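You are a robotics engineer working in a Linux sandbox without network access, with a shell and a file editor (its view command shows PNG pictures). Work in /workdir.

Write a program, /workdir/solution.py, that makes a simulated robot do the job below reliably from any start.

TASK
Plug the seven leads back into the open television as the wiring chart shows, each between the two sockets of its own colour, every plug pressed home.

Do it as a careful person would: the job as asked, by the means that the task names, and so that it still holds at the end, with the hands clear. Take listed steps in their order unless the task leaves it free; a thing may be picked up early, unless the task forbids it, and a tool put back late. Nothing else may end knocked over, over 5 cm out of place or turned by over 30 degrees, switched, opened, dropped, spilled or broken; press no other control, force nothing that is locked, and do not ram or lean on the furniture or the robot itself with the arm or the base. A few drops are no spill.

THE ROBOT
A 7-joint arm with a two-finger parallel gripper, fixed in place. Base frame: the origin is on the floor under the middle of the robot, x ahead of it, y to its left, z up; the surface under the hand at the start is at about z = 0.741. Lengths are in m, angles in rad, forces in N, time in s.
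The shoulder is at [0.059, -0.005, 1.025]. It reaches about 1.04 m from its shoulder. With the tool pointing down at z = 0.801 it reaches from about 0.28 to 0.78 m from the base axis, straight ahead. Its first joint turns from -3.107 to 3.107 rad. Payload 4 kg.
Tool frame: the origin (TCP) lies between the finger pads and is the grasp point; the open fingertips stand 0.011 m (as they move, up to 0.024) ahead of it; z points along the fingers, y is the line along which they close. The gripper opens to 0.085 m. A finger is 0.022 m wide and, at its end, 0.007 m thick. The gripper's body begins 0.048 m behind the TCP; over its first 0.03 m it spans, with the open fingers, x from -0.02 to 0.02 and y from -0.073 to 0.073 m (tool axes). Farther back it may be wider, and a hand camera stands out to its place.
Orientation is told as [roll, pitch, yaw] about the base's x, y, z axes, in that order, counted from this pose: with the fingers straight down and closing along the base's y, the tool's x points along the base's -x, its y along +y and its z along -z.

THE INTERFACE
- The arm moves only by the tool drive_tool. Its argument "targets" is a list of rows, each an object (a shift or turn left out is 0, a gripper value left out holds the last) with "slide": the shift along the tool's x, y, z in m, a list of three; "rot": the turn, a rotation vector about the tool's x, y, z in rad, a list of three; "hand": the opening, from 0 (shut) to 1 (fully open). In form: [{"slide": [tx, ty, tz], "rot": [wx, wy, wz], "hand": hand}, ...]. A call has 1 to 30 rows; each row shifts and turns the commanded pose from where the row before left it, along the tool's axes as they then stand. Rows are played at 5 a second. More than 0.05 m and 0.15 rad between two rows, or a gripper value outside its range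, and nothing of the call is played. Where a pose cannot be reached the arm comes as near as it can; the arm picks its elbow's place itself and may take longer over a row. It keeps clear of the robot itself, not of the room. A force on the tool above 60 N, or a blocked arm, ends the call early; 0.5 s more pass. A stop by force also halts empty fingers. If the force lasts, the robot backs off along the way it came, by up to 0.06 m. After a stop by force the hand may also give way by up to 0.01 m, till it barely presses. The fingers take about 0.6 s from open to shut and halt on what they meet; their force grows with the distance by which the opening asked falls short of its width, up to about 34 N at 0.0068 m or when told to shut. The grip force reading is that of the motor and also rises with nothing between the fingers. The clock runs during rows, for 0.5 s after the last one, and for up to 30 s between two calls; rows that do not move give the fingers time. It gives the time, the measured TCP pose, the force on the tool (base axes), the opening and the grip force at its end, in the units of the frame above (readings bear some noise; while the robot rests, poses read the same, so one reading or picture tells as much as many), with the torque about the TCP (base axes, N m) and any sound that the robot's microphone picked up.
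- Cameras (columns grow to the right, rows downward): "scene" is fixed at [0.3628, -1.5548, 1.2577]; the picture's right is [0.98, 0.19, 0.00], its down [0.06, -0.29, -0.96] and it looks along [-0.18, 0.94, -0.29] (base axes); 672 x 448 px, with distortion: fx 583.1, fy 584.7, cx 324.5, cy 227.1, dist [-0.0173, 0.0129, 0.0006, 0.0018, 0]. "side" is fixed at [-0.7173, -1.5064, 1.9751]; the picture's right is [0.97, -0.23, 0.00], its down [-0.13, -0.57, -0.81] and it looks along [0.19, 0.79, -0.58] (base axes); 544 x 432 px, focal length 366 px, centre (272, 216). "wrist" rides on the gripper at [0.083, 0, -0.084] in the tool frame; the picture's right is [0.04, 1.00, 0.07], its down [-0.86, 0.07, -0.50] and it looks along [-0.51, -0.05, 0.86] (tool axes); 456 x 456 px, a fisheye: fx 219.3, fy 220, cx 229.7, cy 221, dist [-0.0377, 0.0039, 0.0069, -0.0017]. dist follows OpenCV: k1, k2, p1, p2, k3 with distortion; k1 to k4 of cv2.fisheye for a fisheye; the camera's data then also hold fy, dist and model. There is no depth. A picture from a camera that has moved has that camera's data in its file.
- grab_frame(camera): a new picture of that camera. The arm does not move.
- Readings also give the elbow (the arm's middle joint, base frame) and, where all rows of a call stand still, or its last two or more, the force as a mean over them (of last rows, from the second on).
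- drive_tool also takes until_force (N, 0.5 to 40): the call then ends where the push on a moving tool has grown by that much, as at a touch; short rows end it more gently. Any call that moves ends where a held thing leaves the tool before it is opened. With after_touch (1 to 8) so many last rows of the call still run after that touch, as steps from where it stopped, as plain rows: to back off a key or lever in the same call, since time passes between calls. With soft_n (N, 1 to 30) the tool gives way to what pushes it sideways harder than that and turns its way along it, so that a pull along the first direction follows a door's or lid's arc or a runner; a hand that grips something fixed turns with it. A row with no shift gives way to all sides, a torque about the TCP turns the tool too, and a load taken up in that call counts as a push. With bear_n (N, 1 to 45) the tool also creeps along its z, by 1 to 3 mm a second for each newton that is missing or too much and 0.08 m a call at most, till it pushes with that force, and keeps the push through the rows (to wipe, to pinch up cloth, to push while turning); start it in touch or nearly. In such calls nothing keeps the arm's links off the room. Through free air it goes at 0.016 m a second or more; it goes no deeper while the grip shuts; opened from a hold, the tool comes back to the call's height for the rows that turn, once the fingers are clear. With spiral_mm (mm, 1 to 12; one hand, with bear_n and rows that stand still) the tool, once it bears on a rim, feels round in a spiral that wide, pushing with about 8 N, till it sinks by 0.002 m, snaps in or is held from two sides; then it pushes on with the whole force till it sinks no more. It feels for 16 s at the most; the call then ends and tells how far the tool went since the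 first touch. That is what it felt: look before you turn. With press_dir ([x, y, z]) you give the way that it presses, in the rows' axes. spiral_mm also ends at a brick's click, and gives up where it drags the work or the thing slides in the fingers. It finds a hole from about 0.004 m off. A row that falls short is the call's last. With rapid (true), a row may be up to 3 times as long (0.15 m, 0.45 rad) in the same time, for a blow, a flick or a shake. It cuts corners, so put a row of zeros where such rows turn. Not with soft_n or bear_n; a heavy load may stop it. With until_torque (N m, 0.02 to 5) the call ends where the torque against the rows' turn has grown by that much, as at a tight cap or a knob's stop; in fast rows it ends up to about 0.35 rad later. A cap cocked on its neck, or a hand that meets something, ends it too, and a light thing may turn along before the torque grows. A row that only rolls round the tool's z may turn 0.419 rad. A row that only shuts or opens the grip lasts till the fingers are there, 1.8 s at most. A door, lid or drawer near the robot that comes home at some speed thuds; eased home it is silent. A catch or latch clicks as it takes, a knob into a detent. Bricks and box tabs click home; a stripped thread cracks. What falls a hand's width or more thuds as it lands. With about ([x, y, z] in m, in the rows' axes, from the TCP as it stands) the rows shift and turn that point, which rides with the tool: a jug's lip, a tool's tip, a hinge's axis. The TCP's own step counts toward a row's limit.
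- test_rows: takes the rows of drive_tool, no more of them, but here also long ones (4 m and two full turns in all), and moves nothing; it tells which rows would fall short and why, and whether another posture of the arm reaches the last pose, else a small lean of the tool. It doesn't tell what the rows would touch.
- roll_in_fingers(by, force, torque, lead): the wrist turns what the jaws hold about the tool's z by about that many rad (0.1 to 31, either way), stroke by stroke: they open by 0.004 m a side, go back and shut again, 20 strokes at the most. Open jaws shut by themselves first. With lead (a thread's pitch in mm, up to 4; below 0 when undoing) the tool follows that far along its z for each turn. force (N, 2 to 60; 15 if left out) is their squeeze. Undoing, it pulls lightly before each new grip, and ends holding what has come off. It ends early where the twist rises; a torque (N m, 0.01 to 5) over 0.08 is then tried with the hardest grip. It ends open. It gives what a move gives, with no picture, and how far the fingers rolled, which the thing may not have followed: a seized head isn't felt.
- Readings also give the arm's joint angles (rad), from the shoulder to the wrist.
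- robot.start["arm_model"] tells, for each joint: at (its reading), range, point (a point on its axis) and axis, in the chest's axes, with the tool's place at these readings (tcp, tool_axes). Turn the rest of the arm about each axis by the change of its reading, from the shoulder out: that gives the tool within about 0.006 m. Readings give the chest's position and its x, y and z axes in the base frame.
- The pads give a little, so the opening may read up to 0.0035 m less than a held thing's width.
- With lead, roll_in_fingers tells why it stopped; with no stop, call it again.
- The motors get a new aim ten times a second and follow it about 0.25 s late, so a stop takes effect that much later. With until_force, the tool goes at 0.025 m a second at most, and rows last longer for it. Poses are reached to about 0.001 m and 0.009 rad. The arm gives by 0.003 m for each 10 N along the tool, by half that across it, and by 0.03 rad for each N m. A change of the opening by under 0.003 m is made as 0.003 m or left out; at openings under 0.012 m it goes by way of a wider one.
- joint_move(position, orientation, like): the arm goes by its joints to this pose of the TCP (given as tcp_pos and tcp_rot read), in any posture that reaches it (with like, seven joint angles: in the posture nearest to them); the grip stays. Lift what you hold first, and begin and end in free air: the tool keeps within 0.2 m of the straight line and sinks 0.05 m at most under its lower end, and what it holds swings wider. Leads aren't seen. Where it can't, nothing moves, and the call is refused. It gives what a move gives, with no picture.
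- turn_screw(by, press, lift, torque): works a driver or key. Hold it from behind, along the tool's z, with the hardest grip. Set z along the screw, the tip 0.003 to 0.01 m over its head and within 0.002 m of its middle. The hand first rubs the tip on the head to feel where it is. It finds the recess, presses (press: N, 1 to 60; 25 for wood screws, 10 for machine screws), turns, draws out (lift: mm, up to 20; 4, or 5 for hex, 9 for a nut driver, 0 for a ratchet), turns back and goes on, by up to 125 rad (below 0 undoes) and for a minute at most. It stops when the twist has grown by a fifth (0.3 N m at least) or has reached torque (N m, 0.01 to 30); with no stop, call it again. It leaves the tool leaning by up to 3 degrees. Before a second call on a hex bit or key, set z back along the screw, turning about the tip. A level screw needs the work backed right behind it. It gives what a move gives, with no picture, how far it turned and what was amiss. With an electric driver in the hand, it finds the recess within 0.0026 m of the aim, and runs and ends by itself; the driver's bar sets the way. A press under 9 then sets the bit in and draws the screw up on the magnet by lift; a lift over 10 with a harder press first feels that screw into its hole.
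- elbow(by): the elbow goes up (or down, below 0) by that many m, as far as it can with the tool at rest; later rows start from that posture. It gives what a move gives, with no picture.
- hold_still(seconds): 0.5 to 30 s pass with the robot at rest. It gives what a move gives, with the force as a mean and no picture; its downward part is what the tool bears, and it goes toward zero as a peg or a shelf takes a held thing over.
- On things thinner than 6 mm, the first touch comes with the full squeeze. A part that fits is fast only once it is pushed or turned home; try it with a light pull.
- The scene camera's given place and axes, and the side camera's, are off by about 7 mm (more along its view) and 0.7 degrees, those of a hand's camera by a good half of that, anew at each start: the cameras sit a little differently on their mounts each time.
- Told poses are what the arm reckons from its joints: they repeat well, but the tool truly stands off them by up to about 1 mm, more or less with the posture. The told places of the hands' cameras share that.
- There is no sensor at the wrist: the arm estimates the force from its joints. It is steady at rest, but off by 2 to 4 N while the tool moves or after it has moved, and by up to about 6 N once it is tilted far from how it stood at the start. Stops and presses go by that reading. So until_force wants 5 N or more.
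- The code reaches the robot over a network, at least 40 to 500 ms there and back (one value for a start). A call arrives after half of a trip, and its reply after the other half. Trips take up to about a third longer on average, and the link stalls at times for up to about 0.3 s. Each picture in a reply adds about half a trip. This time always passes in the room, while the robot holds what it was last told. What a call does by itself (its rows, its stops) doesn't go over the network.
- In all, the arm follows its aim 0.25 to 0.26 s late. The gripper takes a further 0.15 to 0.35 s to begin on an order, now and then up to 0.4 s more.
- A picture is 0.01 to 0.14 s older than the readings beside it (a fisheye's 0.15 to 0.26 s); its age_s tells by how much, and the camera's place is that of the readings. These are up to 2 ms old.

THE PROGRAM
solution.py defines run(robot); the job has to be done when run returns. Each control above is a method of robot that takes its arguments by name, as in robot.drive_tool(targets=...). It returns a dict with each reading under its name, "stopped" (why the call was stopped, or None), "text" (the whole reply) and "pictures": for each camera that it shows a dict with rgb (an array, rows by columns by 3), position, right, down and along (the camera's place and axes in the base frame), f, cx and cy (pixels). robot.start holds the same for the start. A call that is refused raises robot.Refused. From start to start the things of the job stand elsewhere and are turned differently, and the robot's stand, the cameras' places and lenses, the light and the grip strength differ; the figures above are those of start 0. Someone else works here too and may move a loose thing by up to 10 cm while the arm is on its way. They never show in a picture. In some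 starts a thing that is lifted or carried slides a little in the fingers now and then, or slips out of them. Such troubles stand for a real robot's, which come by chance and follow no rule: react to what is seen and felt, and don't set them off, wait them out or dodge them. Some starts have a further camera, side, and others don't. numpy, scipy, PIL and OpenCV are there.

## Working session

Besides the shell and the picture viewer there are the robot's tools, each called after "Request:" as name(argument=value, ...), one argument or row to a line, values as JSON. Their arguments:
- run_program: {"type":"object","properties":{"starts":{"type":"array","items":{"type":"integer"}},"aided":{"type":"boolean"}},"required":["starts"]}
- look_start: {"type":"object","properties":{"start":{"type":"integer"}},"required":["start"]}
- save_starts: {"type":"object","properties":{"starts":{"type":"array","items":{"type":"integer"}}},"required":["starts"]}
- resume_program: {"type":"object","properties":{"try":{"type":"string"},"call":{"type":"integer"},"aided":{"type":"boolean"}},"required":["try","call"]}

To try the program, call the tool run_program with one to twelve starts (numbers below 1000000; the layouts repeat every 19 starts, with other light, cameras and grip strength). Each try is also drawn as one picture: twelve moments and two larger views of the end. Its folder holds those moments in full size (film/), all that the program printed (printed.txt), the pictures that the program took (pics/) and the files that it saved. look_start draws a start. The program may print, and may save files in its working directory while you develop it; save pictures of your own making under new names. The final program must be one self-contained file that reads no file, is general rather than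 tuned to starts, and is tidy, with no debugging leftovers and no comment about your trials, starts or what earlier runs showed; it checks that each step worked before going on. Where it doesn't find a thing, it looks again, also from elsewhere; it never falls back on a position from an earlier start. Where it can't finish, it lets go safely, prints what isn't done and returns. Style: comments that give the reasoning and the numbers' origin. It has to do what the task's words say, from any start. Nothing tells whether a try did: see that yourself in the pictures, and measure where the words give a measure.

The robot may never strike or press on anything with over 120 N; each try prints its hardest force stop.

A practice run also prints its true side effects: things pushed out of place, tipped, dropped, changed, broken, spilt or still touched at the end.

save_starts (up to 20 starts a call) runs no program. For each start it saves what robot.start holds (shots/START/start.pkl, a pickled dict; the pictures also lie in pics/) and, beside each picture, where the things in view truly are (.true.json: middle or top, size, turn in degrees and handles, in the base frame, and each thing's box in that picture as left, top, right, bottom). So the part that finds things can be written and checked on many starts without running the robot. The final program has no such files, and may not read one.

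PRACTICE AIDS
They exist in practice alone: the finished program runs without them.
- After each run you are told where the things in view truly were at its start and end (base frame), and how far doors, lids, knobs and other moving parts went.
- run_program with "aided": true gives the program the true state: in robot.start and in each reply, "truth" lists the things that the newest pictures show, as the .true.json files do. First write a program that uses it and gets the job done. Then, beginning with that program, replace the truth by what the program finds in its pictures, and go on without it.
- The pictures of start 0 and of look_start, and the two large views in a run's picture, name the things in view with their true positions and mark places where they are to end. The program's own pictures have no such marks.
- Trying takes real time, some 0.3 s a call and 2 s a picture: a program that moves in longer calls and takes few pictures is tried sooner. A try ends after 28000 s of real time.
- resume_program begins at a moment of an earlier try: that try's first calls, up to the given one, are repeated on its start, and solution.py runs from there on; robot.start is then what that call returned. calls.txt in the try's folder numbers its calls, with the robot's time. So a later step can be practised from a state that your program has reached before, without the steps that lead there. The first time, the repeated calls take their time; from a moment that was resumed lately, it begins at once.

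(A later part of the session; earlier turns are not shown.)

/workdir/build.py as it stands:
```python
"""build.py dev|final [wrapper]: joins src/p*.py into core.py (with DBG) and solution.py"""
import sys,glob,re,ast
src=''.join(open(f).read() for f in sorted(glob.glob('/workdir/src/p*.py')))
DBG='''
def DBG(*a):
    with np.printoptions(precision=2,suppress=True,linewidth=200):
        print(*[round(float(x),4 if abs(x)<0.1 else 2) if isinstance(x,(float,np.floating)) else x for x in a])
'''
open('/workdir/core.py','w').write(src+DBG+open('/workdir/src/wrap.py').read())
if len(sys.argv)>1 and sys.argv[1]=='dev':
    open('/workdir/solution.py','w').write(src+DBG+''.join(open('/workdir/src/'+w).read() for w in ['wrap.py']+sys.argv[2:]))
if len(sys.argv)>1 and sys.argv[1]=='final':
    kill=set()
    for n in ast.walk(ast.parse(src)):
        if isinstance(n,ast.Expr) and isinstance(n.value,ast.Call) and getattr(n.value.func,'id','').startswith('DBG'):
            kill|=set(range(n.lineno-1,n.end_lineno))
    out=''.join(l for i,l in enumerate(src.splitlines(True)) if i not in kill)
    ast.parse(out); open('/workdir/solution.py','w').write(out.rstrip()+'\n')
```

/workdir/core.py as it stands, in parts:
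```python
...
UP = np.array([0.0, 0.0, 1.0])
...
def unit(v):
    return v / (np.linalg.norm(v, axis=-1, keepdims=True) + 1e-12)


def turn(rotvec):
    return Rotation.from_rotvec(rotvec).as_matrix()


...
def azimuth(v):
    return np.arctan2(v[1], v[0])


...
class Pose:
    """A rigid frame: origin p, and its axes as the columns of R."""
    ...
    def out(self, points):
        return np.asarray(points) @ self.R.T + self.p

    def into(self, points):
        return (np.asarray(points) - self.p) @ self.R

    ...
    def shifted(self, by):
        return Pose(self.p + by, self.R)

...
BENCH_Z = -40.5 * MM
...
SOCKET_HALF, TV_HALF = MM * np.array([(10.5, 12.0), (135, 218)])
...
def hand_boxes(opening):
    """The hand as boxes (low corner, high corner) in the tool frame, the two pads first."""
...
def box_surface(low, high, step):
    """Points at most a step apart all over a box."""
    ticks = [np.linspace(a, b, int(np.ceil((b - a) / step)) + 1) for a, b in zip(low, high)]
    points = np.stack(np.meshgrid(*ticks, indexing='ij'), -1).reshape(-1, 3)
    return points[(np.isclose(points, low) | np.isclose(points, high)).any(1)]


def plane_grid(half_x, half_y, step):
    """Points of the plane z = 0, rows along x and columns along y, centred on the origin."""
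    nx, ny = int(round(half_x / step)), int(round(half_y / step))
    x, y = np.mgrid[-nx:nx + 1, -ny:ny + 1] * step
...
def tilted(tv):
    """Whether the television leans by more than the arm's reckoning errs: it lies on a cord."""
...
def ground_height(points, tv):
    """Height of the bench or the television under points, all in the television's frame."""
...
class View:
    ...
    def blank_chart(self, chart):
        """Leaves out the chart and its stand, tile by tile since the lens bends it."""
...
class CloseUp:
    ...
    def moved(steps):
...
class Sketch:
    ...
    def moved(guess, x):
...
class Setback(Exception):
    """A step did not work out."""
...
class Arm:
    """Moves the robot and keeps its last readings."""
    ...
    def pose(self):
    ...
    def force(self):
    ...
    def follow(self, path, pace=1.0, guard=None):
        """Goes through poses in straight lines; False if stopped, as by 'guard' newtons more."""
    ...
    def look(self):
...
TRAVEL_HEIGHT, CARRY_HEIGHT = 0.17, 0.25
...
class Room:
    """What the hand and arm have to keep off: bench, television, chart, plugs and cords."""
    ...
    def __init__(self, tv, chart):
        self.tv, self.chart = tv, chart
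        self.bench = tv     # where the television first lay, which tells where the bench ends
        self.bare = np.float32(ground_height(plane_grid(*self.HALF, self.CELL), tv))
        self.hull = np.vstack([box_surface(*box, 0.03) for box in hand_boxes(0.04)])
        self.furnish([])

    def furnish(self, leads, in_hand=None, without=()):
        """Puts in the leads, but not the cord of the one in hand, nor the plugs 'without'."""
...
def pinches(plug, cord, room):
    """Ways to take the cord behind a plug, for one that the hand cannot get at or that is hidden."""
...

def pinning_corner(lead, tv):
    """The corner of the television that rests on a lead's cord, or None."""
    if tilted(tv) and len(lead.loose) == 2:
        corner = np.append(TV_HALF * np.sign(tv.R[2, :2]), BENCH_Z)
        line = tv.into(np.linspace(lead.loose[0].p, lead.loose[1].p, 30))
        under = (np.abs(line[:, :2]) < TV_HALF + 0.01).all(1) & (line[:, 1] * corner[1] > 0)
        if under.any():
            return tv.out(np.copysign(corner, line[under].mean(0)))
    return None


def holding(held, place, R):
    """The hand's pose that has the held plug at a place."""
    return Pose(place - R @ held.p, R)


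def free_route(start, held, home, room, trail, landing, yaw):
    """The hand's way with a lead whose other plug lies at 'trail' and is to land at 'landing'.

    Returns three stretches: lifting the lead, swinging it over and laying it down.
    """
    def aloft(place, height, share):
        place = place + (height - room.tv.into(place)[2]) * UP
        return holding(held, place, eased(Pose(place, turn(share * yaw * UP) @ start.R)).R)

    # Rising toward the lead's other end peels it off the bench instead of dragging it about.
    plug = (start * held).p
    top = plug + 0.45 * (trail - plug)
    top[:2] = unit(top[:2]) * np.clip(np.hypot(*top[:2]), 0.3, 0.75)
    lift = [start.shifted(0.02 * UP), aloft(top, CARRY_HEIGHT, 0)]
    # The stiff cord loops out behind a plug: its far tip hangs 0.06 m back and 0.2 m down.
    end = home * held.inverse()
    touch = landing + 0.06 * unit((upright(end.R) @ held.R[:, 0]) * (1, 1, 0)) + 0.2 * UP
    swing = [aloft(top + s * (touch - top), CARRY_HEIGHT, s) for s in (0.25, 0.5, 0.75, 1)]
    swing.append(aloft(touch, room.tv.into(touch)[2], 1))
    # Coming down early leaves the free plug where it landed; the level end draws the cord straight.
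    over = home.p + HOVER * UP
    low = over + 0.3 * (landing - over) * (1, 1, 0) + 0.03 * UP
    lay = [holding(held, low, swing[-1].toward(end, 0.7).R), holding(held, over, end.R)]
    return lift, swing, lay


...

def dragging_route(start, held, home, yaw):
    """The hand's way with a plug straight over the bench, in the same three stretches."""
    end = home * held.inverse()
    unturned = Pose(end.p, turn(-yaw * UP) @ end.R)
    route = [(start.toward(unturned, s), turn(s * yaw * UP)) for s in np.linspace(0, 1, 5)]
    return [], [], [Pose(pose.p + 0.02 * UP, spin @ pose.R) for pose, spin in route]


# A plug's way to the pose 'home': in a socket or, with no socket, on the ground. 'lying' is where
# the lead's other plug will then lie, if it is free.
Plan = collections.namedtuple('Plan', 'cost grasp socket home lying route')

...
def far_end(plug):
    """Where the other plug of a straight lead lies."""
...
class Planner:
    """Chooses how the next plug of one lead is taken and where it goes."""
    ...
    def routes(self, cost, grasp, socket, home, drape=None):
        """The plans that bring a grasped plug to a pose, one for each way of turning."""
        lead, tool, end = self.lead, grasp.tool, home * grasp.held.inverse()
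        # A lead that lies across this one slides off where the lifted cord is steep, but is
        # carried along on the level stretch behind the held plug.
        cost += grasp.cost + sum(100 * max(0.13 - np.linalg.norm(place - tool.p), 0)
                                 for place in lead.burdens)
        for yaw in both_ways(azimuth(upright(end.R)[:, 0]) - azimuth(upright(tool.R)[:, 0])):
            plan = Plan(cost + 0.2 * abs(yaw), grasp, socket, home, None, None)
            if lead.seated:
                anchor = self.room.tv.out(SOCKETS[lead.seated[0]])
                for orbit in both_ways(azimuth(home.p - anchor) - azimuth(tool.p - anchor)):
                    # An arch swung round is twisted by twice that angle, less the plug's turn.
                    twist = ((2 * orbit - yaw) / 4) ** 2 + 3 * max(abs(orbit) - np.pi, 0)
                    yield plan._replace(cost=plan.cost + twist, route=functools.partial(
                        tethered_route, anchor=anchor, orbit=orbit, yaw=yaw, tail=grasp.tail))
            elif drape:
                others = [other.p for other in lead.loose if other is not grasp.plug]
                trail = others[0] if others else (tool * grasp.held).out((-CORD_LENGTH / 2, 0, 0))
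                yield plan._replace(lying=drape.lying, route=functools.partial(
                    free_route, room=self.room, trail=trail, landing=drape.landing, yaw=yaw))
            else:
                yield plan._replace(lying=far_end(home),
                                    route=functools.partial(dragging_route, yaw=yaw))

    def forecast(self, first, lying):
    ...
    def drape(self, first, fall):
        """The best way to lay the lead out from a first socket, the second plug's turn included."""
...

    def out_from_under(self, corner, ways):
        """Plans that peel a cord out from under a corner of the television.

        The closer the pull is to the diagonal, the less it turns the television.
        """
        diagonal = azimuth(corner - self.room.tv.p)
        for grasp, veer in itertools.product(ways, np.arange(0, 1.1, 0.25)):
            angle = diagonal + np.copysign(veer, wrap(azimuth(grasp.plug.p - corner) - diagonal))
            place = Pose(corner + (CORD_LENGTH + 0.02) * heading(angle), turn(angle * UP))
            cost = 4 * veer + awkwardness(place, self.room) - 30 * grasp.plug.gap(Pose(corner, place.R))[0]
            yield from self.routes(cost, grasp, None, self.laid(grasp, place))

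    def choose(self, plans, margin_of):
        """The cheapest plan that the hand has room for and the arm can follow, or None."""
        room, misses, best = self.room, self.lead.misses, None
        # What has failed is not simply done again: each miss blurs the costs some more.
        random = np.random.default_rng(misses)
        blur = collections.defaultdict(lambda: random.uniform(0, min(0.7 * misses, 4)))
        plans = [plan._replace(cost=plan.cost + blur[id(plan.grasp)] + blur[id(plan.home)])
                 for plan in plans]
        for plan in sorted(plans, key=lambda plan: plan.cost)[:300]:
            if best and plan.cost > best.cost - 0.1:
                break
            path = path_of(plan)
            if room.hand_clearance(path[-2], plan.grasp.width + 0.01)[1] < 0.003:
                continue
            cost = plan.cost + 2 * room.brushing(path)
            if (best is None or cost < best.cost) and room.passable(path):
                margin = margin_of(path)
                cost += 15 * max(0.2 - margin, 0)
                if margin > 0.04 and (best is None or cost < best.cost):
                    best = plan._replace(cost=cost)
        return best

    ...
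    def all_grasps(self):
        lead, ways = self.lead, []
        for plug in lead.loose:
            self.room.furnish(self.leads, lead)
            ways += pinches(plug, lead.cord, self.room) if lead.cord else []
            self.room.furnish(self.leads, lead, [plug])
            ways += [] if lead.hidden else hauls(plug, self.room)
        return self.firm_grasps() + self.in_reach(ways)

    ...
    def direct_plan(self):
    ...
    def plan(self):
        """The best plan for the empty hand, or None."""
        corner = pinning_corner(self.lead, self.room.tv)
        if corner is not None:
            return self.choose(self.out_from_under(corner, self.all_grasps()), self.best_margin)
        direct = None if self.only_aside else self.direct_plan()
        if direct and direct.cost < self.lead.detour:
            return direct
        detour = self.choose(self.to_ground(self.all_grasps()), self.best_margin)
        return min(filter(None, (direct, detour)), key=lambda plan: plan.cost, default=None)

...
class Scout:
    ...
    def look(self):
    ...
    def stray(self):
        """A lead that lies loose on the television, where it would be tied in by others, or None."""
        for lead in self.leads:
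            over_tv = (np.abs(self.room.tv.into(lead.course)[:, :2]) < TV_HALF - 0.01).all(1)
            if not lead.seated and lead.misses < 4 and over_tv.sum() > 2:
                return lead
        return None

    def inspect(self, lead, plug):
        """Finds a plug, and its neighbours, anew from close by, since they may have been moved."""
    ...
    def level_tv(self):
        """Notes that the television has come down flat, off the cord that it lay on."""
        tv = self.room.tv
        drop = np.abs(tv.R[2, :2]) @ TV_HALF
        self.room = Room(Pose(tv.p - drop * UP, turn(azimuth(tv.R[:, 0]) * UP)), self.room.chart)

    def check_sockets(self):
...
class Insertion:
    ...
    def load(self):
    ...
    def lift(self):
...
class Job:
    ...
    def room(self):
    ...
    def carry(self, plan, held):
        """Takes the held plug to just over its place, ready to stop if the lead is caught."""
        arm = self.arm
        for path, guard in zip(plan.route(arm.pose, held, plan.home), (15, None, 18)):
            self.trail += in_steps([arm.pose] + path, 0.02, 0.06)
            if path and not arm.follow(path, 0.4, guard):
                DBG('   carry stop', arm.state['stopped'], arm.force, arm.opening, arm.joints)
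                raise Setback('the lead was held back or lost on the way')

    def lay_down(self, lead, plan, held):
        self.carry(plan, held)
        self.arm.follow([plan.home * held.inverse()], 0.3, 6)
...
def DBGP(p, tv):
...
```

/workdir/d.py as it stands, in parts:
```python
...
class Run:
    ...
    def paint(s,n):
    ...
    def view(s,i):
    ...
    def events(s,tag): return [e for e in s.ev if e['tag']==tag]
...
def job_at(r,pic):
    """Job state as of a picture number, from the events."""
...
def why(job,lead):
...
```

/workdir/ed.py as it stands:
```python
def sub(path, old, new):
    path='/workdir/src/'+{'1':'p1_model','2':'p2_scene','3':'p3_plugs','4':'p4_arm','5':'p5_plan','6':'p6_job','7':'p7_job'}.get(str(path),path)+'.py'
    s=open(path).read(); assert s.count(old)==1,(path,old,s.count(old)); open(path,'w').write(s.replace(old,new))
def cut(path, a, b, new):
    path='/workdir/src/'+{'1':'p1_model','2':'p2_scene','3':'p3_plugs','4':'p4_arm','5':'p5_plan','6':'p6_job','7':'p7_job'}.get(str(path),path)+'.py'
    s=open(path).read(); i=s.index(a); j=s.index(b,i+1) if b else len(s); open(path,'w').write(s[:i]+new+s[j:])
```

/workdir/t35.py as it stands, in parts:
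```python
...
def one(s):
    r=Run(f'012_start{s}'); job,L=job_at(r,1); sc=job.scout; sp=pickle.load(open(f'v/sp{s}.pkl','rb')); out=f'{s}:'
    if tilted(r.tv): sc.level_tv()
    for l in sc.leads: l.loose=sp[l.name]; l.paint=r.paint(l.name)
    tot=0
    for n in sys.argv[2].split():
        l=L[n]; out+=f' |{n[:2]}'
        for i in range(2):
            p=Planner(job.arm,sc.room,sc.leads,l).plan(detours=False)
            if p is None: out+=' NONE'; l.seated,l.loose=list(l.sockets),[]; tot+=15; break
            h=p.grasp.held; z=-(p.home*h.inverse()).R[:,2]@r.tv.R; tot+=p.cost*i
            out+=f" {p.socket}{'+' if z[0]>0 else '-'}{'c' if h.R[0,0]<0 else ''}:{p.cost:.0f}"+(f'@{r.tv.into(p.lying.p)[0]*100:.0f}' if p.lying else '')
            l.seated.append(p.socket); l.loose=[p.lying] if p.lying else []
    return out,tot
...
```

View /workdir/v/m.png

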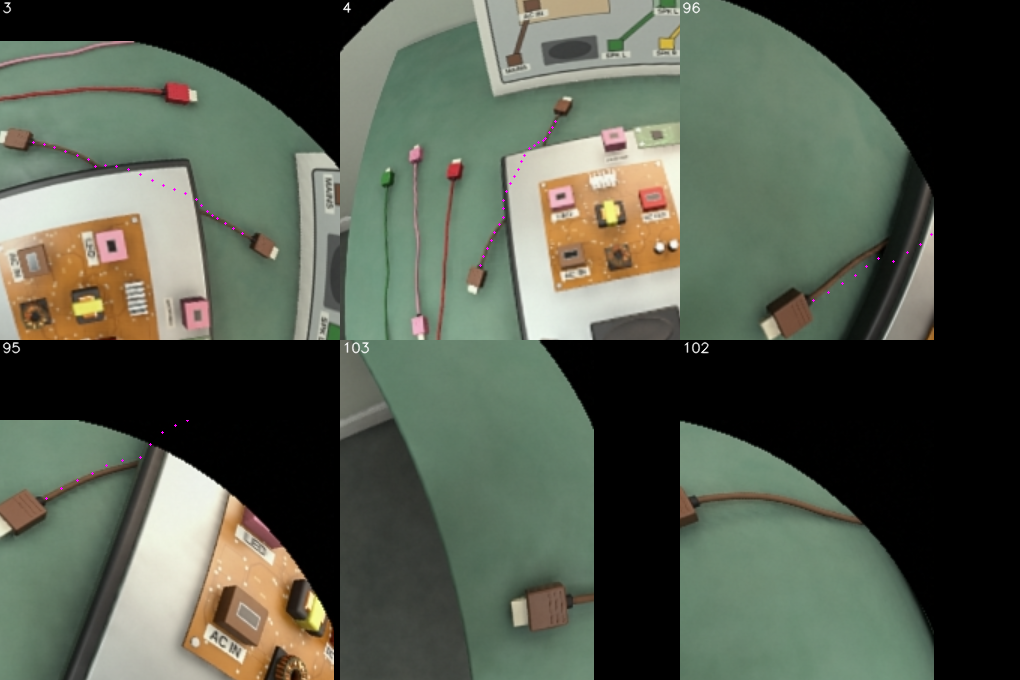

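```bash
cd /workdir && python3 - <<'E'
from d import *
r=Run('012_start23')
open('src/x1.py','w').write(f'''
def _run(robot):
    arm=Arm(robot); H=arm.pose; tv=Pose({r.tv.p.tolist()},{r.tv.R.tolist()})
    entry=tv.out((0.075,0.218,BENCH_Z)); way=unit(UP+tv.R@(0.25,0.2,0))
    def say(t): DBG(t,(tv.into(arm.pose.p)*1e3).round(),arm.force@tv.R,arm.opening,arm.state.get('heard') or '',(arm.state['stopped'] or '')[:40])
    arm.follow([H.shifted(0.02*UP),Pose(entry+0.1*way+0.02*UP,H.R)],0.4,25); say('up')
    for s in np.arange(0.11,0.36,0.01):
        arm.follow([Pose(entry+s*way+0.02*UP,H.R)],0.1); say(round(s,2))
        if np.linalg.norm(arm.force)>38 or not arm.holds: break
    arm.look()
''')
E
python3 build.py dev x1.py
```

```text
(no output)
```

Request:
resume_program(
  try="012_start23",
  call=591,
)

```text
start 23: the program ran to its end; ended at 1268 s after 28 calls; force stops 0; side effects: tw brown a is still touched; picture: runs/015_start23/film.png
truly, at the start (base frame, m): brown lead middle [0.581, -0.021, 0.754]; brown plug middle [0.486, 0.059, 0.756], turned -127.0 degrees; brown plug middle [0.68, -0.099, 0.755], turned -129.0 degrees; pink lead middle [0.578, 0.134, 0.752]; pink plug middle [0.455, 0.148, 0.755], turned -96.0 degrees; pink plug middle [0.702, 0.123, 0.755], turned -96.0 degrees; red lead middle [0.514, 0.101, 0.752]; red plug middle [0.388, 0.143, 0.755], turned -108.0 degrees; red plug middle [0.642, 0.061, 0.755], turned -108.0 degrees; blue lead middle [0.39, -0.598, 0.752]; blue plug middle [0.26, -0.612, 0.755], turned -84.0 degrees; blue plug middle [0.52, -0.583, 0.755], turned -84.0 degrees; green lead middle [0.555, 0.193, 0.752]; green plug middle [0.422, 0.213, 0.755], turned -98.0 degrees; green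 plug middle [0.687, 0.176, 0.755], turned -98.0 degrees; yellow lead middle [0.53, -0.499, 0.752]
truly, at the end (base frame, m): brown lead middle [0.665, 0.054, 0.984]; brown plug middle [0.649, 0.06, 1.086], turned -132.0 degrees; brown plug middle [0.689, 0.032, 0.871], turned -146.0 degrees; pink lead middle [0.572, -0.105, 0.855]; pink plug middle [0.6, -0.155, 0.795], turned -101.0 degrees; pink plug middle [0.552, -0.077, 0.795], turned -102.0 degrees; red lead middle [0.487, -0.225, 0.849]; red plug middle [0.515, -0.162, 0.795], turned -100.0 degrees; red plug middle [0.495, -0.27, 0.795], turned -101.0 degrees; blue lead middle [0.539, -0.31, 0.842]; blue plug middle [0.582, -0.248, 0.795], turned 80.0 degrees; blue plug middle [0.512, -0.326, 0.795], turned -99.0 degrees; green lead middle [0.397, -0.209, 0.852]; green plug middle [0.441, -0.26, 0.795], turned 79.0 degrees; green plug middle [0.385, -0.164, 0.795], turned -98.0 degrees; yellow lead middle [0.399, -0.298, 0.851]
                                                                                                                                                                                                                                                                                                                                                                                                                                                                                                                                                                                                                                                                                                                                                                                                                                                                                                                                                                                                                                                                                                                                                                                                                                                                                                                                                                                                                                               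                                                                                                                                                                                                                                                                                                                                                                                                                                                                                                                                                                                                                                                                                                                                                                                                                                                                                                                                                                                                                                                                                                                                                   .
```

```bash
cd /workdir && head -30 runs/015_start23/printed.txt | cut -c1-120; ls runs/015_start23/pics | tail -2; python3 - <<'E'
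from d import *
r=Run('012_start23')
T=[t for t in r.L['pics'][93]['truth'] if 'plug' in t['name']]
print([(t['name'],t['centre']) for t in T])
E
```

```text
up [ 97. 237.  73.] [ -3.12  -2.38 -10.49] 0.0181  
0.11 [ 99. 239.  82.] [ -2.35  -3.72 -13.48] 0.0181  
0.12 [105. 242.  97.] [ -2.48  -3.51 -10.88] 0.0181  
0.13 [105. 244. 103.] [ -1.25  -3.68 -12.27] 0.0181  
0.14 [108. 246. 112.] [ -2.38  -3.42 -12.98] 0.0181  
0.15 [110. 248. 123.] [ -2.5   -4.14 -13.47] 0.0181  
0.16 [112. 249. 130.] [ -3.07  -4.42 -14.07] 0.0181  
0.17 [115. 252. 141.] [ -3.46  -4.48 -15.77] 0.0181  
0.18 [117. 254. 152.] [ -2.85  -3.7  -15.78] 0.0181  
0.19 [119. 256. 160.] [ -3.21  -4.85 -15.77] 0.0181  
0.2 [122. 257. 170.] [ -2.96  -5.33 -15.87] 0.0181  
0.21 [125. 259. 179.] [ -3.48  -6.   -16.46] 0.0181  
0.22 [126. 262. 189.] [ -3.62  -6.51 -15.76] 0.0181  
0.23 [130. 264. 198.] [ -2.6   -6.59 -15.45] 0.0181  
0.24 [131. 266. 208.] [ -3.84  -7.15 -16.25] 0.0181  
0.25 [135. 270. 220.] [-1.26 -1.26  0.11] 0.0181  
0.26 [136. 269. 226.] [-1.77 -1.23 -0.8 ] 0.0181  
0.27 [138. 272. 236.] [-1.41 -1.69 -1.39] 0.0181  
0.28 [140. 274. 246.] [-1.96 -1.25 -0.4 ] 0.0181  
0.29 [143. 275. 256.] [-1.52 -1.6  -1.09] 0.0181  
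0.3 [145. 278. 265.] [-1.03 -1.44 -1.09] 0.0181  
0.31 [148. 280. 274.] [-1.17 -1.16 -0.89] 0.0181  
0.32 [151. 281. 285.] [-0.91 -0.82 -0.5 ] 0.0181  
0.33 [153. 284. 294.] [-1.   -0.02 -0.4 ] 0.0181  
0.34 [154. 285. 302.] [-1.47 -0.38 -0.  ] 0.0181  
0.35 [158. 287. 314.] [-1.44 -0.58 -0.3 ] 0.0181  
END pic 1 call 28 real 90 cpu 1
                                                                                                                        
671_wrist.json
671_wrist.png
[('brown plug', [0.486, 0.062, 0.755]), ('brown plug', [0.68, -0.099, 0.755]), ('pink plug', [0.582, -0.136, 0.798]), ('pink plug', [0.528, -0.062, 0.798]), ('red plug', [0.497, -0.149, 0.797]), ('red plug', [0.484, -0.258, 0.796]), ('blue plug', [0.57, -0.23, 0.797]), ('blue plug', [0.506, -0.313, 0.796]), ('green plug', [0.43, -0.252, 0.796]), ('green plug', [0.367, -0.16, 0.797])]
```

```bash
cd /workdir && sed -i 's/tv.R@(0.25,0.2,0)/tv.R@(0.02,0.1,0)/; s/Pose(entry+0.1\*way+0.02\*UP,H.R)\],0.4,25); say/Pose(entry+tv.R@(0,0.02,0)+0.085*UP,H.R)],0.4,25); say/; s/np.arange(0.11,0.36,0.01)/np.arange(0.11,0.36,0.02)/' src/x1.py && python3 build.py dev x1.py
```

```text
(no output)
```

Request:
resume_program(
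  try="012_start23",
  call=591,
)

```text
start 23: the program ran to its end; ended at 1257 s after 16 calls; force stops 0; side effects: tw brown a is still touched; picture: runs/016_start23/film.png
truly, at the start (base frame, m): brown lead middle [0.581, -0.021, 0.754]; brown plug middle [0.486, 0.059, 0.756], turned -127.0 degrees; brown plug middle [0.68, -0.099, 0.755], turned -129.0 degrees; pink lead middle [0.578, 0.134, 0.752]; pink plug middle [0.455, 0.148, 0.755], turned -96.0 degrees; pink plug middle [0.702, 0.123, 0.755], turned -96.0 degrees; red lead middle [0.514, 0.101, 0.752]; red plug middle [0.388, 0.143, 0.755], turned -108.0 degrees; red plug middle [0.642, 0.061, 0.755], turned -108.0 degrees; blue lead middle [0.39, -0.598, 0.752]; blue plug middle [0.26, -0.612, 0.755], turned -84.0 degrees; blue plug middle [0.52, -0.583, 0.755], turned -84.0 degrees; green lead middle [0.555, 0.193, 0.752]; green plug middle [0.422, 0.213, 0.755], turned -98.0 degrees; green plug middle [0.687, 0.176, 0.755], turned -98.0 degrees; yellow lead middle [0.53, -0.499, 0.752]
truly, at the end (base frame, m): brown lead middle [0.582, 0.031, 0.999]; brown plug middle [0.568, 0.038, 1.101], turned -131.0 degrees; brown plug middle [0.609, 0.01, 0.887], turned -127.0 degrees; pink lead middle [0.549, -0.086, 0.855]; pink plug middle [0.58, -0.134, 0.795], turned -97.0 degrees; pink plug middle [0.526, -0.06, 0.795], turned -98.0 degrees; red lead middle [0.472, -0.212, 0.849]; red plug middle [0.496, -0.148, 0.795], turned -96.0 degrees; red plug middle [0.483, -0.257, 0.795], turned -97.0 degrees; blue lead middle [0.53, -0.293, 0.842]; blue plug middle [0.569, -0.228, 0.795], turned 84.0 degrees; blue plug middle [0.505, -0.312, 0.795], turned -95.0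 degrees; green lead middle [0.381, -0.203, 0.852]; green plug middle [0.429, -0.251, 0.795], turned 84.0 degrees; green plug middle [0.366, -0.16, 0.795], turned -94.0 degrees; yellow lead middle [0.39, -0.291, 0.851]
                                                                                                                                                                                                                                                                                                                                                                                                                                                                                                                                                                                                                                                                                                                                                                                                                                                                                                                                                                                                                                                                                                                                                                                                                                                                                                                                                                                                                                                                                                                                                                                                                                                                                                                                                                                                                                                                                                                                                                                                                                                                                                                                                                                                                                                                     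                                                                                                                                                                                                                                                                                                                             .
```

```bash
cd /workdir && head -15 runs/016_start23/printed.txt | cut -c1-120
```

```text
up [ 72. 238.  39.] [-5.53 -2.46 -9.7 ] 0.0181  
0.11 [ 78. 231.  94.] [ -1.47  -2.61 -13.18] 0.0181  
0.13 [ 78. 232. 110.] [ -1.45  -1.98 -11.39] 0.0181  
0.15 [ 77. 234. 128.] [ -0.75  -1.92 -13.19] 0.0181  
0.17 [ 77. 235. 147.] [ -1.54  -2.03 -15.29] 0.0181  
0.19 [ 78. 240. 169.] [ -0.99  -2.37 -15.98] 0.0181  
0.21 [ 79. 240. 188.] [ -0.94  -1.96 -16.09] 0.0181  
0.23 [ 80. 243. 207.] [  0.08  -3.76 -16.27] 0.0181  
0.25 [ 79. 245. 228.] [ -0.02  -3.77 -16.27] 0.0181  
0.27 [ 80. 247. 248.] [ -0.93  -4.57 -15.27] 0.0181  
0.29 [ 79. 249. 268.] [ -0.86  -5.17 -15.86] 0.0181  
0.31 [ 81. 252. 288.] [-1.52 -0.78  0.4 ] 0.0181 thud 
0.33 [ 80. 253. 307.] [-1.27 -1.17 -1.79] 0.0181  
0.35 [ 80. 256. 328.] [-0.74 -1.41 -0.89] 0.0181  
END pic 1 call 16 real 78 cpu 0
```

```bash
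cd /workdir && export OMP_NUM_THREADS=1 OPENBLAS_NUM_THREADS=1 && cat > e3.py <<'E'
from ed import *
cut(5,"def pinning_corner(","def holding(",'''def pinning_corner(lead, tv):
    """The corner of the television that rests on a lead's cord, or None."""
    if tilted(tv) and len(lead.loose) == 2:
        line = tv.into(np.linspace(lead.loose[0].p, lead.loose[1].p, 30))
        raised = line[:, :2] @ tv.R[2, :2] > 0
        under = raised & (np.abs(line[:, :2]) < TV_HALF + 0.01).all(1) & (line[:, 2].max() < -0.02)
        if under.any():
            return tv.out(np.copysign((*TV_HALF, BENCH_Z), line[under].mean(0)))
    return None


''')
sub(5,"def free_route(start, held, home, room, trail, landing, yaw):","def free_route(start, held, home, room, trail, corner, landing, yaw):")
sub(5,"""    lift = [start.shifted(0.02 * UP), aloft(top, CARRY_HEIGHT, 0)]
""","""    lift = [start.shifted(0.02 * UP)]
    if corner is not None:
        # A level pull would drag the television along. Drawn up over the corner that rests on it,
        # the cord takes the corner's weight and slips off it.
        top = corner + 0.06 * unit((corner - room.tv.p) * (1, 1, 0))
        lift.append(aloft(corner + 0.3 * (plug - corner), 0.05, 0))
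    lift.append(aloft(top, CARRY_HEIGHT, 0))
""")
cut(5,"def dragging_route(","# A plug's way to the pose","")
sub(5,"            elif drape:\n","            else:\n")
sub(5,"""                    free_route, room=self.room, trail=trail, landing=drape.landing, yaw=yaw))
            else:
                yield plan._replace(lying=far_end(home),
                                    route=functools.partial(dragging_route, yaw=yaw))
""","""                    free_route, room=self.room, trail=trail, corner=corner, landing=drape.landing,
                    yaw=yaw))
""")
sub(5,"""                yield plan._replace(lying=drape.lying, route""","""                corner = pinning_corner(lead, self.room.tv)
                yield plan._replace(lying=drape.lying, pinned=corner is not None, route""")
sub(5,"""# the lead's other plug will then lie, if it is free.
Plan = collections.namedtuple('Plan', 'cost grasp socket home lying route')""","""# the lead's other plug will then lie, if it is free; 'pinned' that the television is on the cord.
Plan = collections.namedtuple('Plan', 'cost grasp socket home lying route pinned')""")
sub(5,"grasp, socket, home, None, None)","grasp, socket, home, None, None, False)")
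cut(5,"    def out_from_under(","    def choose(","")
sub(5,"""        corner = pinning_corner(self.lead, self.room.tv)
        if corner is not None:
            return self.choose(self.out_from_under(corner, self.all_grasps()), self.best_margin)
        direct = None if self.only_aside else self.direct_plan()
""","""        # Freeing a pinned lead shifts the sockets, which then have to be looked at anew.
        pinned = pinning_corner(self.lead, self.room.tv) is not None
        direct = None if self.only_aside or pinned else self.direct_plan()
""")
sub(5,"""            ways += pinches(plug, lead.cord, self.room) if lead.cord else []
""","""            if lead.cord and pinning_corner(lead, self.room.tv) is None:
                ways += pinches(plug, lead.cord, self.room)
""")
sub(6,"""            if not lead.seated and lead.misses < 4 and over_tv.sum() > 2:
""","""            if not lead.seated and lead.misses < 4 and over_tv.sum() > 2 \\
                    and pinning_corner(lead, self.room.tv) is None:
""")
sub(6,"""        self.room = Room(Pose(tv.p - drop * UP, turn(azimuth(tv.R[:, 0]) * UP)), self.room.chart)
""","""        self.room.lay_tv(Pose(tv.p - drop * UP, turn(azimuth(tv.R[:, 0]) * UP)))
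""")
sub(5,"""        self.tv, self.chart = tv, chart
        self.bench = tv     # where the television first lay, which tells where the bench ends
        self.bare = np.float32(ground_height(plane_grid(*self.HALF, self.CELL), tv))
        self.hull = np.vstack([box_surface(*box, 0.03) for box in hand_boxes(0.04)])
        self.furnish([])
""","""        self.chart = chart
        self.bench = tv     # where the television first lay, which tells where the bench ends
        self.hull = np.vstack([box_surface(*box, 0.03) for box in hand_boxes(0.04)])
        self.lay_tv(tv)

    def lay_tv(self, tv):
        self.tv, self.bare = tv, np.float32(ground_height(plane_grid(*self.HALF, self.CELL), tv))
        self.furnish([])
""")
sub(7,"""        for path, guard in zip(plan.route(arm.pose, held, plan.home), (15, None, 18)):
""","""        # The television starts to slide at about 12 N; a corner of it weighs 17 N.
        guards = (32 if plan.pinned else 15, None, 18)
        for path, guard in zip(plan.route(arm.pose, held, plan.home), guards):
""")
sub(7,"""                raise Setback('the lead was held back or lost on the way')
""","""                raise Setback('the lead was held back or lost on the way')
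            if plan.pinned:
                self.scout.level_tv()
""")
E
python3 e3.py && python3 build.py && sed -i 's/lead.loose=sp\[l.name\]/XX/; s/l.loose=sp\[l.name\]/l.loose,l.cord,l.burdens=sp[l.name]/; s/v\/sp{s}/v\/sq{s}/; s/.plan(detours=False)/.direct_plan()/; s/l.loose=\[p.lying\] if p.lying else \[\]/l.moved([p.lying] if p.lying else [])/; s/l.seated,l.loose=list(l.sockets),\[\]/l.seated=list(l.sockets); l.moved()/' t35.py && time python3 t35.py "(8,9,10,11,19,20,21,22,23,24,25,26)" "green yellow red blue pink brown white"
```

```text
8: |gr 5+:4@-9 4+:4 |ye 3+:3@-9 2+:5 |re 6+:5@-2 7+:5 |bl 9+:4@-0 8-:5 |pi 11-:1@13 10+:2 |br 13+:3@-9 12+c:4 |wh 1+:1@-5 0-:2
9: |gr 5+:3@-9 4+c:3 |ye 3-:4@4 2+c:4 |re 6-:6@8 7+:5 |bl 9+:5@-0 8-:5 |pi 11+:2@-1 10-:3 |br 13+:4@-9 12+:3 |wh 0-:2@0 1-:3
10: |gr 5+:4@-5 4+:4 |ye 3+:4@-9 2+c:5 |re NONE |bl 9+:3@-0 8-:5 |pi 11+:2@1 10-:3 |br 13+:4@-9 12+:5 |wh 1+:3@-5 0-:2
11: |gr 5+:4@-7 4+c:4 |ye 2+:10@-10 3+:5 |re 7+:5@-2 6-:4 |bl 9+:4@-0 8-:5 |pi 11-:5@10 10-:3 |br 13-:1@5 12-:2 |wh 1+:1@-5 0+:2
19: |gr 5+:4@-9 4+:4 |ye 3+:2@-9 2+:5 |re 7+:4@-2 6+:5 |bl 9+:3@-0 8-:5 |pi 11-:1@11 10+:2 |br 13+:4@-9 12+c:5 |wh 1+:1@-5 0-:2
20: |gr 5+:5@-7 4+c:3 |ye 3-:4@4 2+c:4 |re 6-:6@9 7-:5 |bl 9-c:8@9 8-:4 |pi 11-:2@11 10-:3 |br 13+:3@-9 12+:3 |wh 0-:2@-1 1-:3
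21: |gr 5+:4@-9 4+c:3 |ye 3+:2@-9 2+c:4 |re 6+:5@-2 7+:4 |bl 9+:5@-0 8-:5 |pi 11+:1@-1 10+:3 |br 13+:4@-9 12+:3 |wh 1+:1@-5 0-:2
22: |gr 5+:4@-7 4+:4 |ye 3+:5@-9 2+:5 |re 7+:6@-2 6+:5 |bl 9+:5@-0 8-:5 |pi 11-:3@10 10-:3 |br 13+:2@-9 12+c:4 |wh 1+:1@-5 0-:2
23: |gr 5+:4@-7 4+c:3 |ye 3-:3@4 2+c:4 |re 7+:4@-2 6-:5 |bl 9+:4@-0 8-:5 |pi 10-:1@17 11-:1 |br 13+:5@-9 12+:3 |wh 1+:1@-5 0-:2
24: |gr 5+:4@-7 4+c:4 |ye 3+:2@-9 2+c:5 |re 6+:5@0 7+:5 |bl 9+:4@-0 8-:5 |pi 11+:2@-1 10-:3 |br 12+c:10@-9 13-:4 |wh 1+:1@-5 0+:3
25: |gr 5+:4@-9 4+:4 |ye 3+:4@-9 2+c:6 |re 7+:10@-2 6+:5 |bl 8-:3@19 9-:2 |pi 11+:1@-1 10-:3 |br 13+:3@-9 12+c:5 |wh 1+:1@-5 0+:3
26: |gr 5+:5@-5 4+c:6 |ye 3+:6@-9 NONE |re 6+:5@-2 7+:5 |bl 8-:3@19 9+:2 |pi 11+:2@-1 10+:5 |br 13+:7@-9 NONE |wh 1+:2@-5 0+c:5
359.654816474253
real	1m29.972s
user	2m50.171s
sys	0m3.008s
```

```bash
cd /workdir && export OMP_NUM_THREADS=1 OPENBLAS_NUM_THREADS=1 && cat > t42.py <<'E'
from d import *
import io
def one(a):
    s,name,k=a; o=io.StringIO()
    with contextlib.redirect_stdout(o):
        r=Run(f'012_start{s}'); E=[e for e in r.events('inspect') if e['name']==name and e['seated']]; e=E[min(k,len(E)-1)]
        job,L=job_at(r,e['pic']); sc=job.scout; l=L[name]; l.paint=r.paint(name); l.loose=[e['guess']]
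        for x in sc.leads:
            if x is not l and x.loose: x.paint=r.paint(x.name)
        vs=[r.view(i) for i in range(e['pic']-e['n'],e['pic']+1)]
        for v in vs: v.blank_chart(r.chart)
        sc.overview=vs[0]; sc.close_views=lambda *a:vs[1:]
        print('==',a,e['pic']); sc.inspect(l,l.loose[0])
        for h in {l.hidden,True}:
            l.hidden=h; t=time.time(); DBGP(Planner(job.arm,sc.room,sc.leads,l).plan(),sc.room.tv); print('   hidden',h,round(time.time()-t))
    return '\n'.join(x[:200] for x in o.getvalue().splitlines() if 'fit' not in x and 'seen' not in x)
from multiprocessing import Pool
for o in Pool(2).map(one,eval(sys.argv[1])): print(o)
E
python3 t42.py "[(21,'green',1),(21,'green',3),(22,'yellow',0),(22,'yellow',2),(25,'yellow',0),(26,'yellow',0),(26,'yellow',4),(26,'brown',0)]"; python3 - <<'E'
from d import *
r=Run('012_start10'); job,L=job_at(r,1); sc=job.scout; sp=pickle.load(open(f'v/sq10.pkl','rb'))
for l in sc.leads: l.loose,l.cord,l.burdens=sp[l.name]; l.paint=r.paint(l.name)
for n in ('green','yellow'): L[n].seated=list(L[n].sockets); L[n].moved()
why(job,L['red']); print([(r.tv.into(q.p)*1e3).round() for n in ('brown','pink') for q in L[n].loose]); DBGP(Planner(job.arm,sc.room,sc.leads,L['red']).plan(),r.tv)
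E
```

```text
== (21, 'green', 1) 29
   found green 0.56 [ -29. -232.  -28.] [ -25. -236.  -19.]
   found yellow 0.85 [ -61. -278.  -34.] None
   plan 6.02 plug [ -29 -232] socket [-98  35] w 18 slant -45 g 4.2 tail 0 lean [0.7 0. ] lying None yaw -4.7 orbit -2.4
   hidden False 0
   plan 14.2 plug [ -29 -232] GROUND [ -19 -218] w 4 slant 70 g 1.6 tail 0.054 lean [-0.  0.] lying None yaw -0.45 orbit 0.14
   hidden True 3
== (21, 'green', 3) 59
   found green 0.0 None [ 61. -33.  -2.]
   found green 0.0 None [-78. -33.  22.]
   plan 13.42 plug [-78 -33] GROUND [68 42] w 4 slant 103 g 1.02 tail 0.034 lean [0.2 0.2] lying None yaw -2.32 orbit -1.8
   hidden True 3
== (22, 'yellow', 0) 82
   found yellow 0.9 [ -90. -234.  -28.] [ -92. -235.  -39.]
   plan 13.81 plug [ -90 -234] GROUND [  12 -253] w 4 slant -77 g 1.52 tail 0.054 lean [-0. -0.] lying None yaw 0.31 orbit 0.98
   hidden False 3
   plan 13.81 plug [ -90 -234] GROUND [  12 -253] w 4 slant -77 g 1.52 tail 0.054 lean [-0. -0.] lying None yaw 0.31 orbit 0.98
   hidden True 3
== (22, 'yellow', 2) 108
   found yellow 0.78 [ -90. -234.  -28.] [ -82. -248.  -29.]
   plan 13.85 plug [ -90 -234] GROUND [  12 -253] w 4 slant -72 g 1.57 tail 0.054 lean [-0.  0.] lying None yaw 0.27 orbit 0.96
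   hidden False 3
   plan 13.85 plug [ -90 -234] GROUND [  12 -253] w 4 slant -72 g 1.57 tail 0.054 lean [-0.  0.] lying None yaw 0.27 orbit 0.96
   hidden True 3
== (25, 'yellow', 0) 73
   found yellow 0.76 [-102. -232.  -28.] [-103. -232.  -22.]
   plan 14.48 plug [-102 -232] GROUND [   8 -165] w 12 slant -73 g 0.65 tail 0 lean [ 0.1 -0.2] lying None yaw 0.43 orbit 0.74
   hidden False 4
   plan 15.21 plug [-102 -232] GROUND [ -12 -142] w 4 slant -62 g 1.37 tail 0.034 lean [-0.1  0.1] lying None yaw 0.46 orbit 0.79
   hidden True 3
== (26, 'yellow', 0) 80
   found yellow 0.84 [ -98. -263.  -32.] [ -83. -272.  -45.]
   plan 13.68 plug [ -98 -263] GROUND [  14 -302] w 12 slant -67 g 0.0 tail 0 lean [-0. -0.] lying None yaw 0.0354 orbit 0.63
   hidden False 4
   plan 15.0 plug [ -98 -263] GROUND [   6 -263] w 4 slant -75 g 1.29 tail 0.044 lean [-0. -0.] lying None yaw 0.0501 orbit 0.73
   hidden True 4
== (26, 'yellow', 4) 127
   found yellow 0.53 [  74. -186.   -8.] [  68. -185.   -4.]
   plan 9.63 plug [  74 -186] socket [-98 -45] w 18 slant -48 g 3.9 tail 0 lean [0.7 0. ] lying None yaw 0.0881 orbit -3.04
   hidden False 0
   plan 17.71 plug [  74 -186] GROUND [   6 -263] w 4 slant -83 g 1.25 tail 0.044 lean [-0. -0.] lying None yaw -1.42 orbit -0.42
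   hidden True 5
== (26, 'brown', 0) 160
   found brown 0.77 [-60. 310. -32.] [-59. 315. -31.]
   plan 4.61 plug [-60 310] socket [-98 192] w 18 slant -45 g 2.28 tail 0 lean [ 0.7 -0. ] lying None yaw -1.24 orbit 0.79
   hidden False 0
   plan 11.53 plug [-60 310] GROUND [-79 310] w 4 slant -71 g 1.09 tail 0.034 lean [ 0. -0.] lying None yaw 0.71 orbit -0.0096
   hidden True 3
 plug [0.664  0.2949 0.7438] [258. 293. -34.] [0 0 0]
 plug [0.408  0.2545 0.7441] [ -2. 295. -35.] [179   0   0]
 firm [(5.3, 18, -60)] rough [(2.0, 12, -90), (2.0, 12, 90)]
    -60 (0.9, 0.0) 6 reachS
    -60 (-0.9, 0.0) 6 end
    -60 (0.9, 0.0) 7 reachS
    -60 (-0.9, 0.0) 7 end
[array([-86., 287., -35.]), array([157., 261., -35.]), array([ 37., 364., -35.]), array([275., 403., -35.])]
   plan 13.65 plug [ -2 295] GROUND [-29 330] w 4 slant -95 g 1.0 tail 0.034 lean [-0.1 -0. ] lying [188 330] yaw 0.0398 orbit None
```

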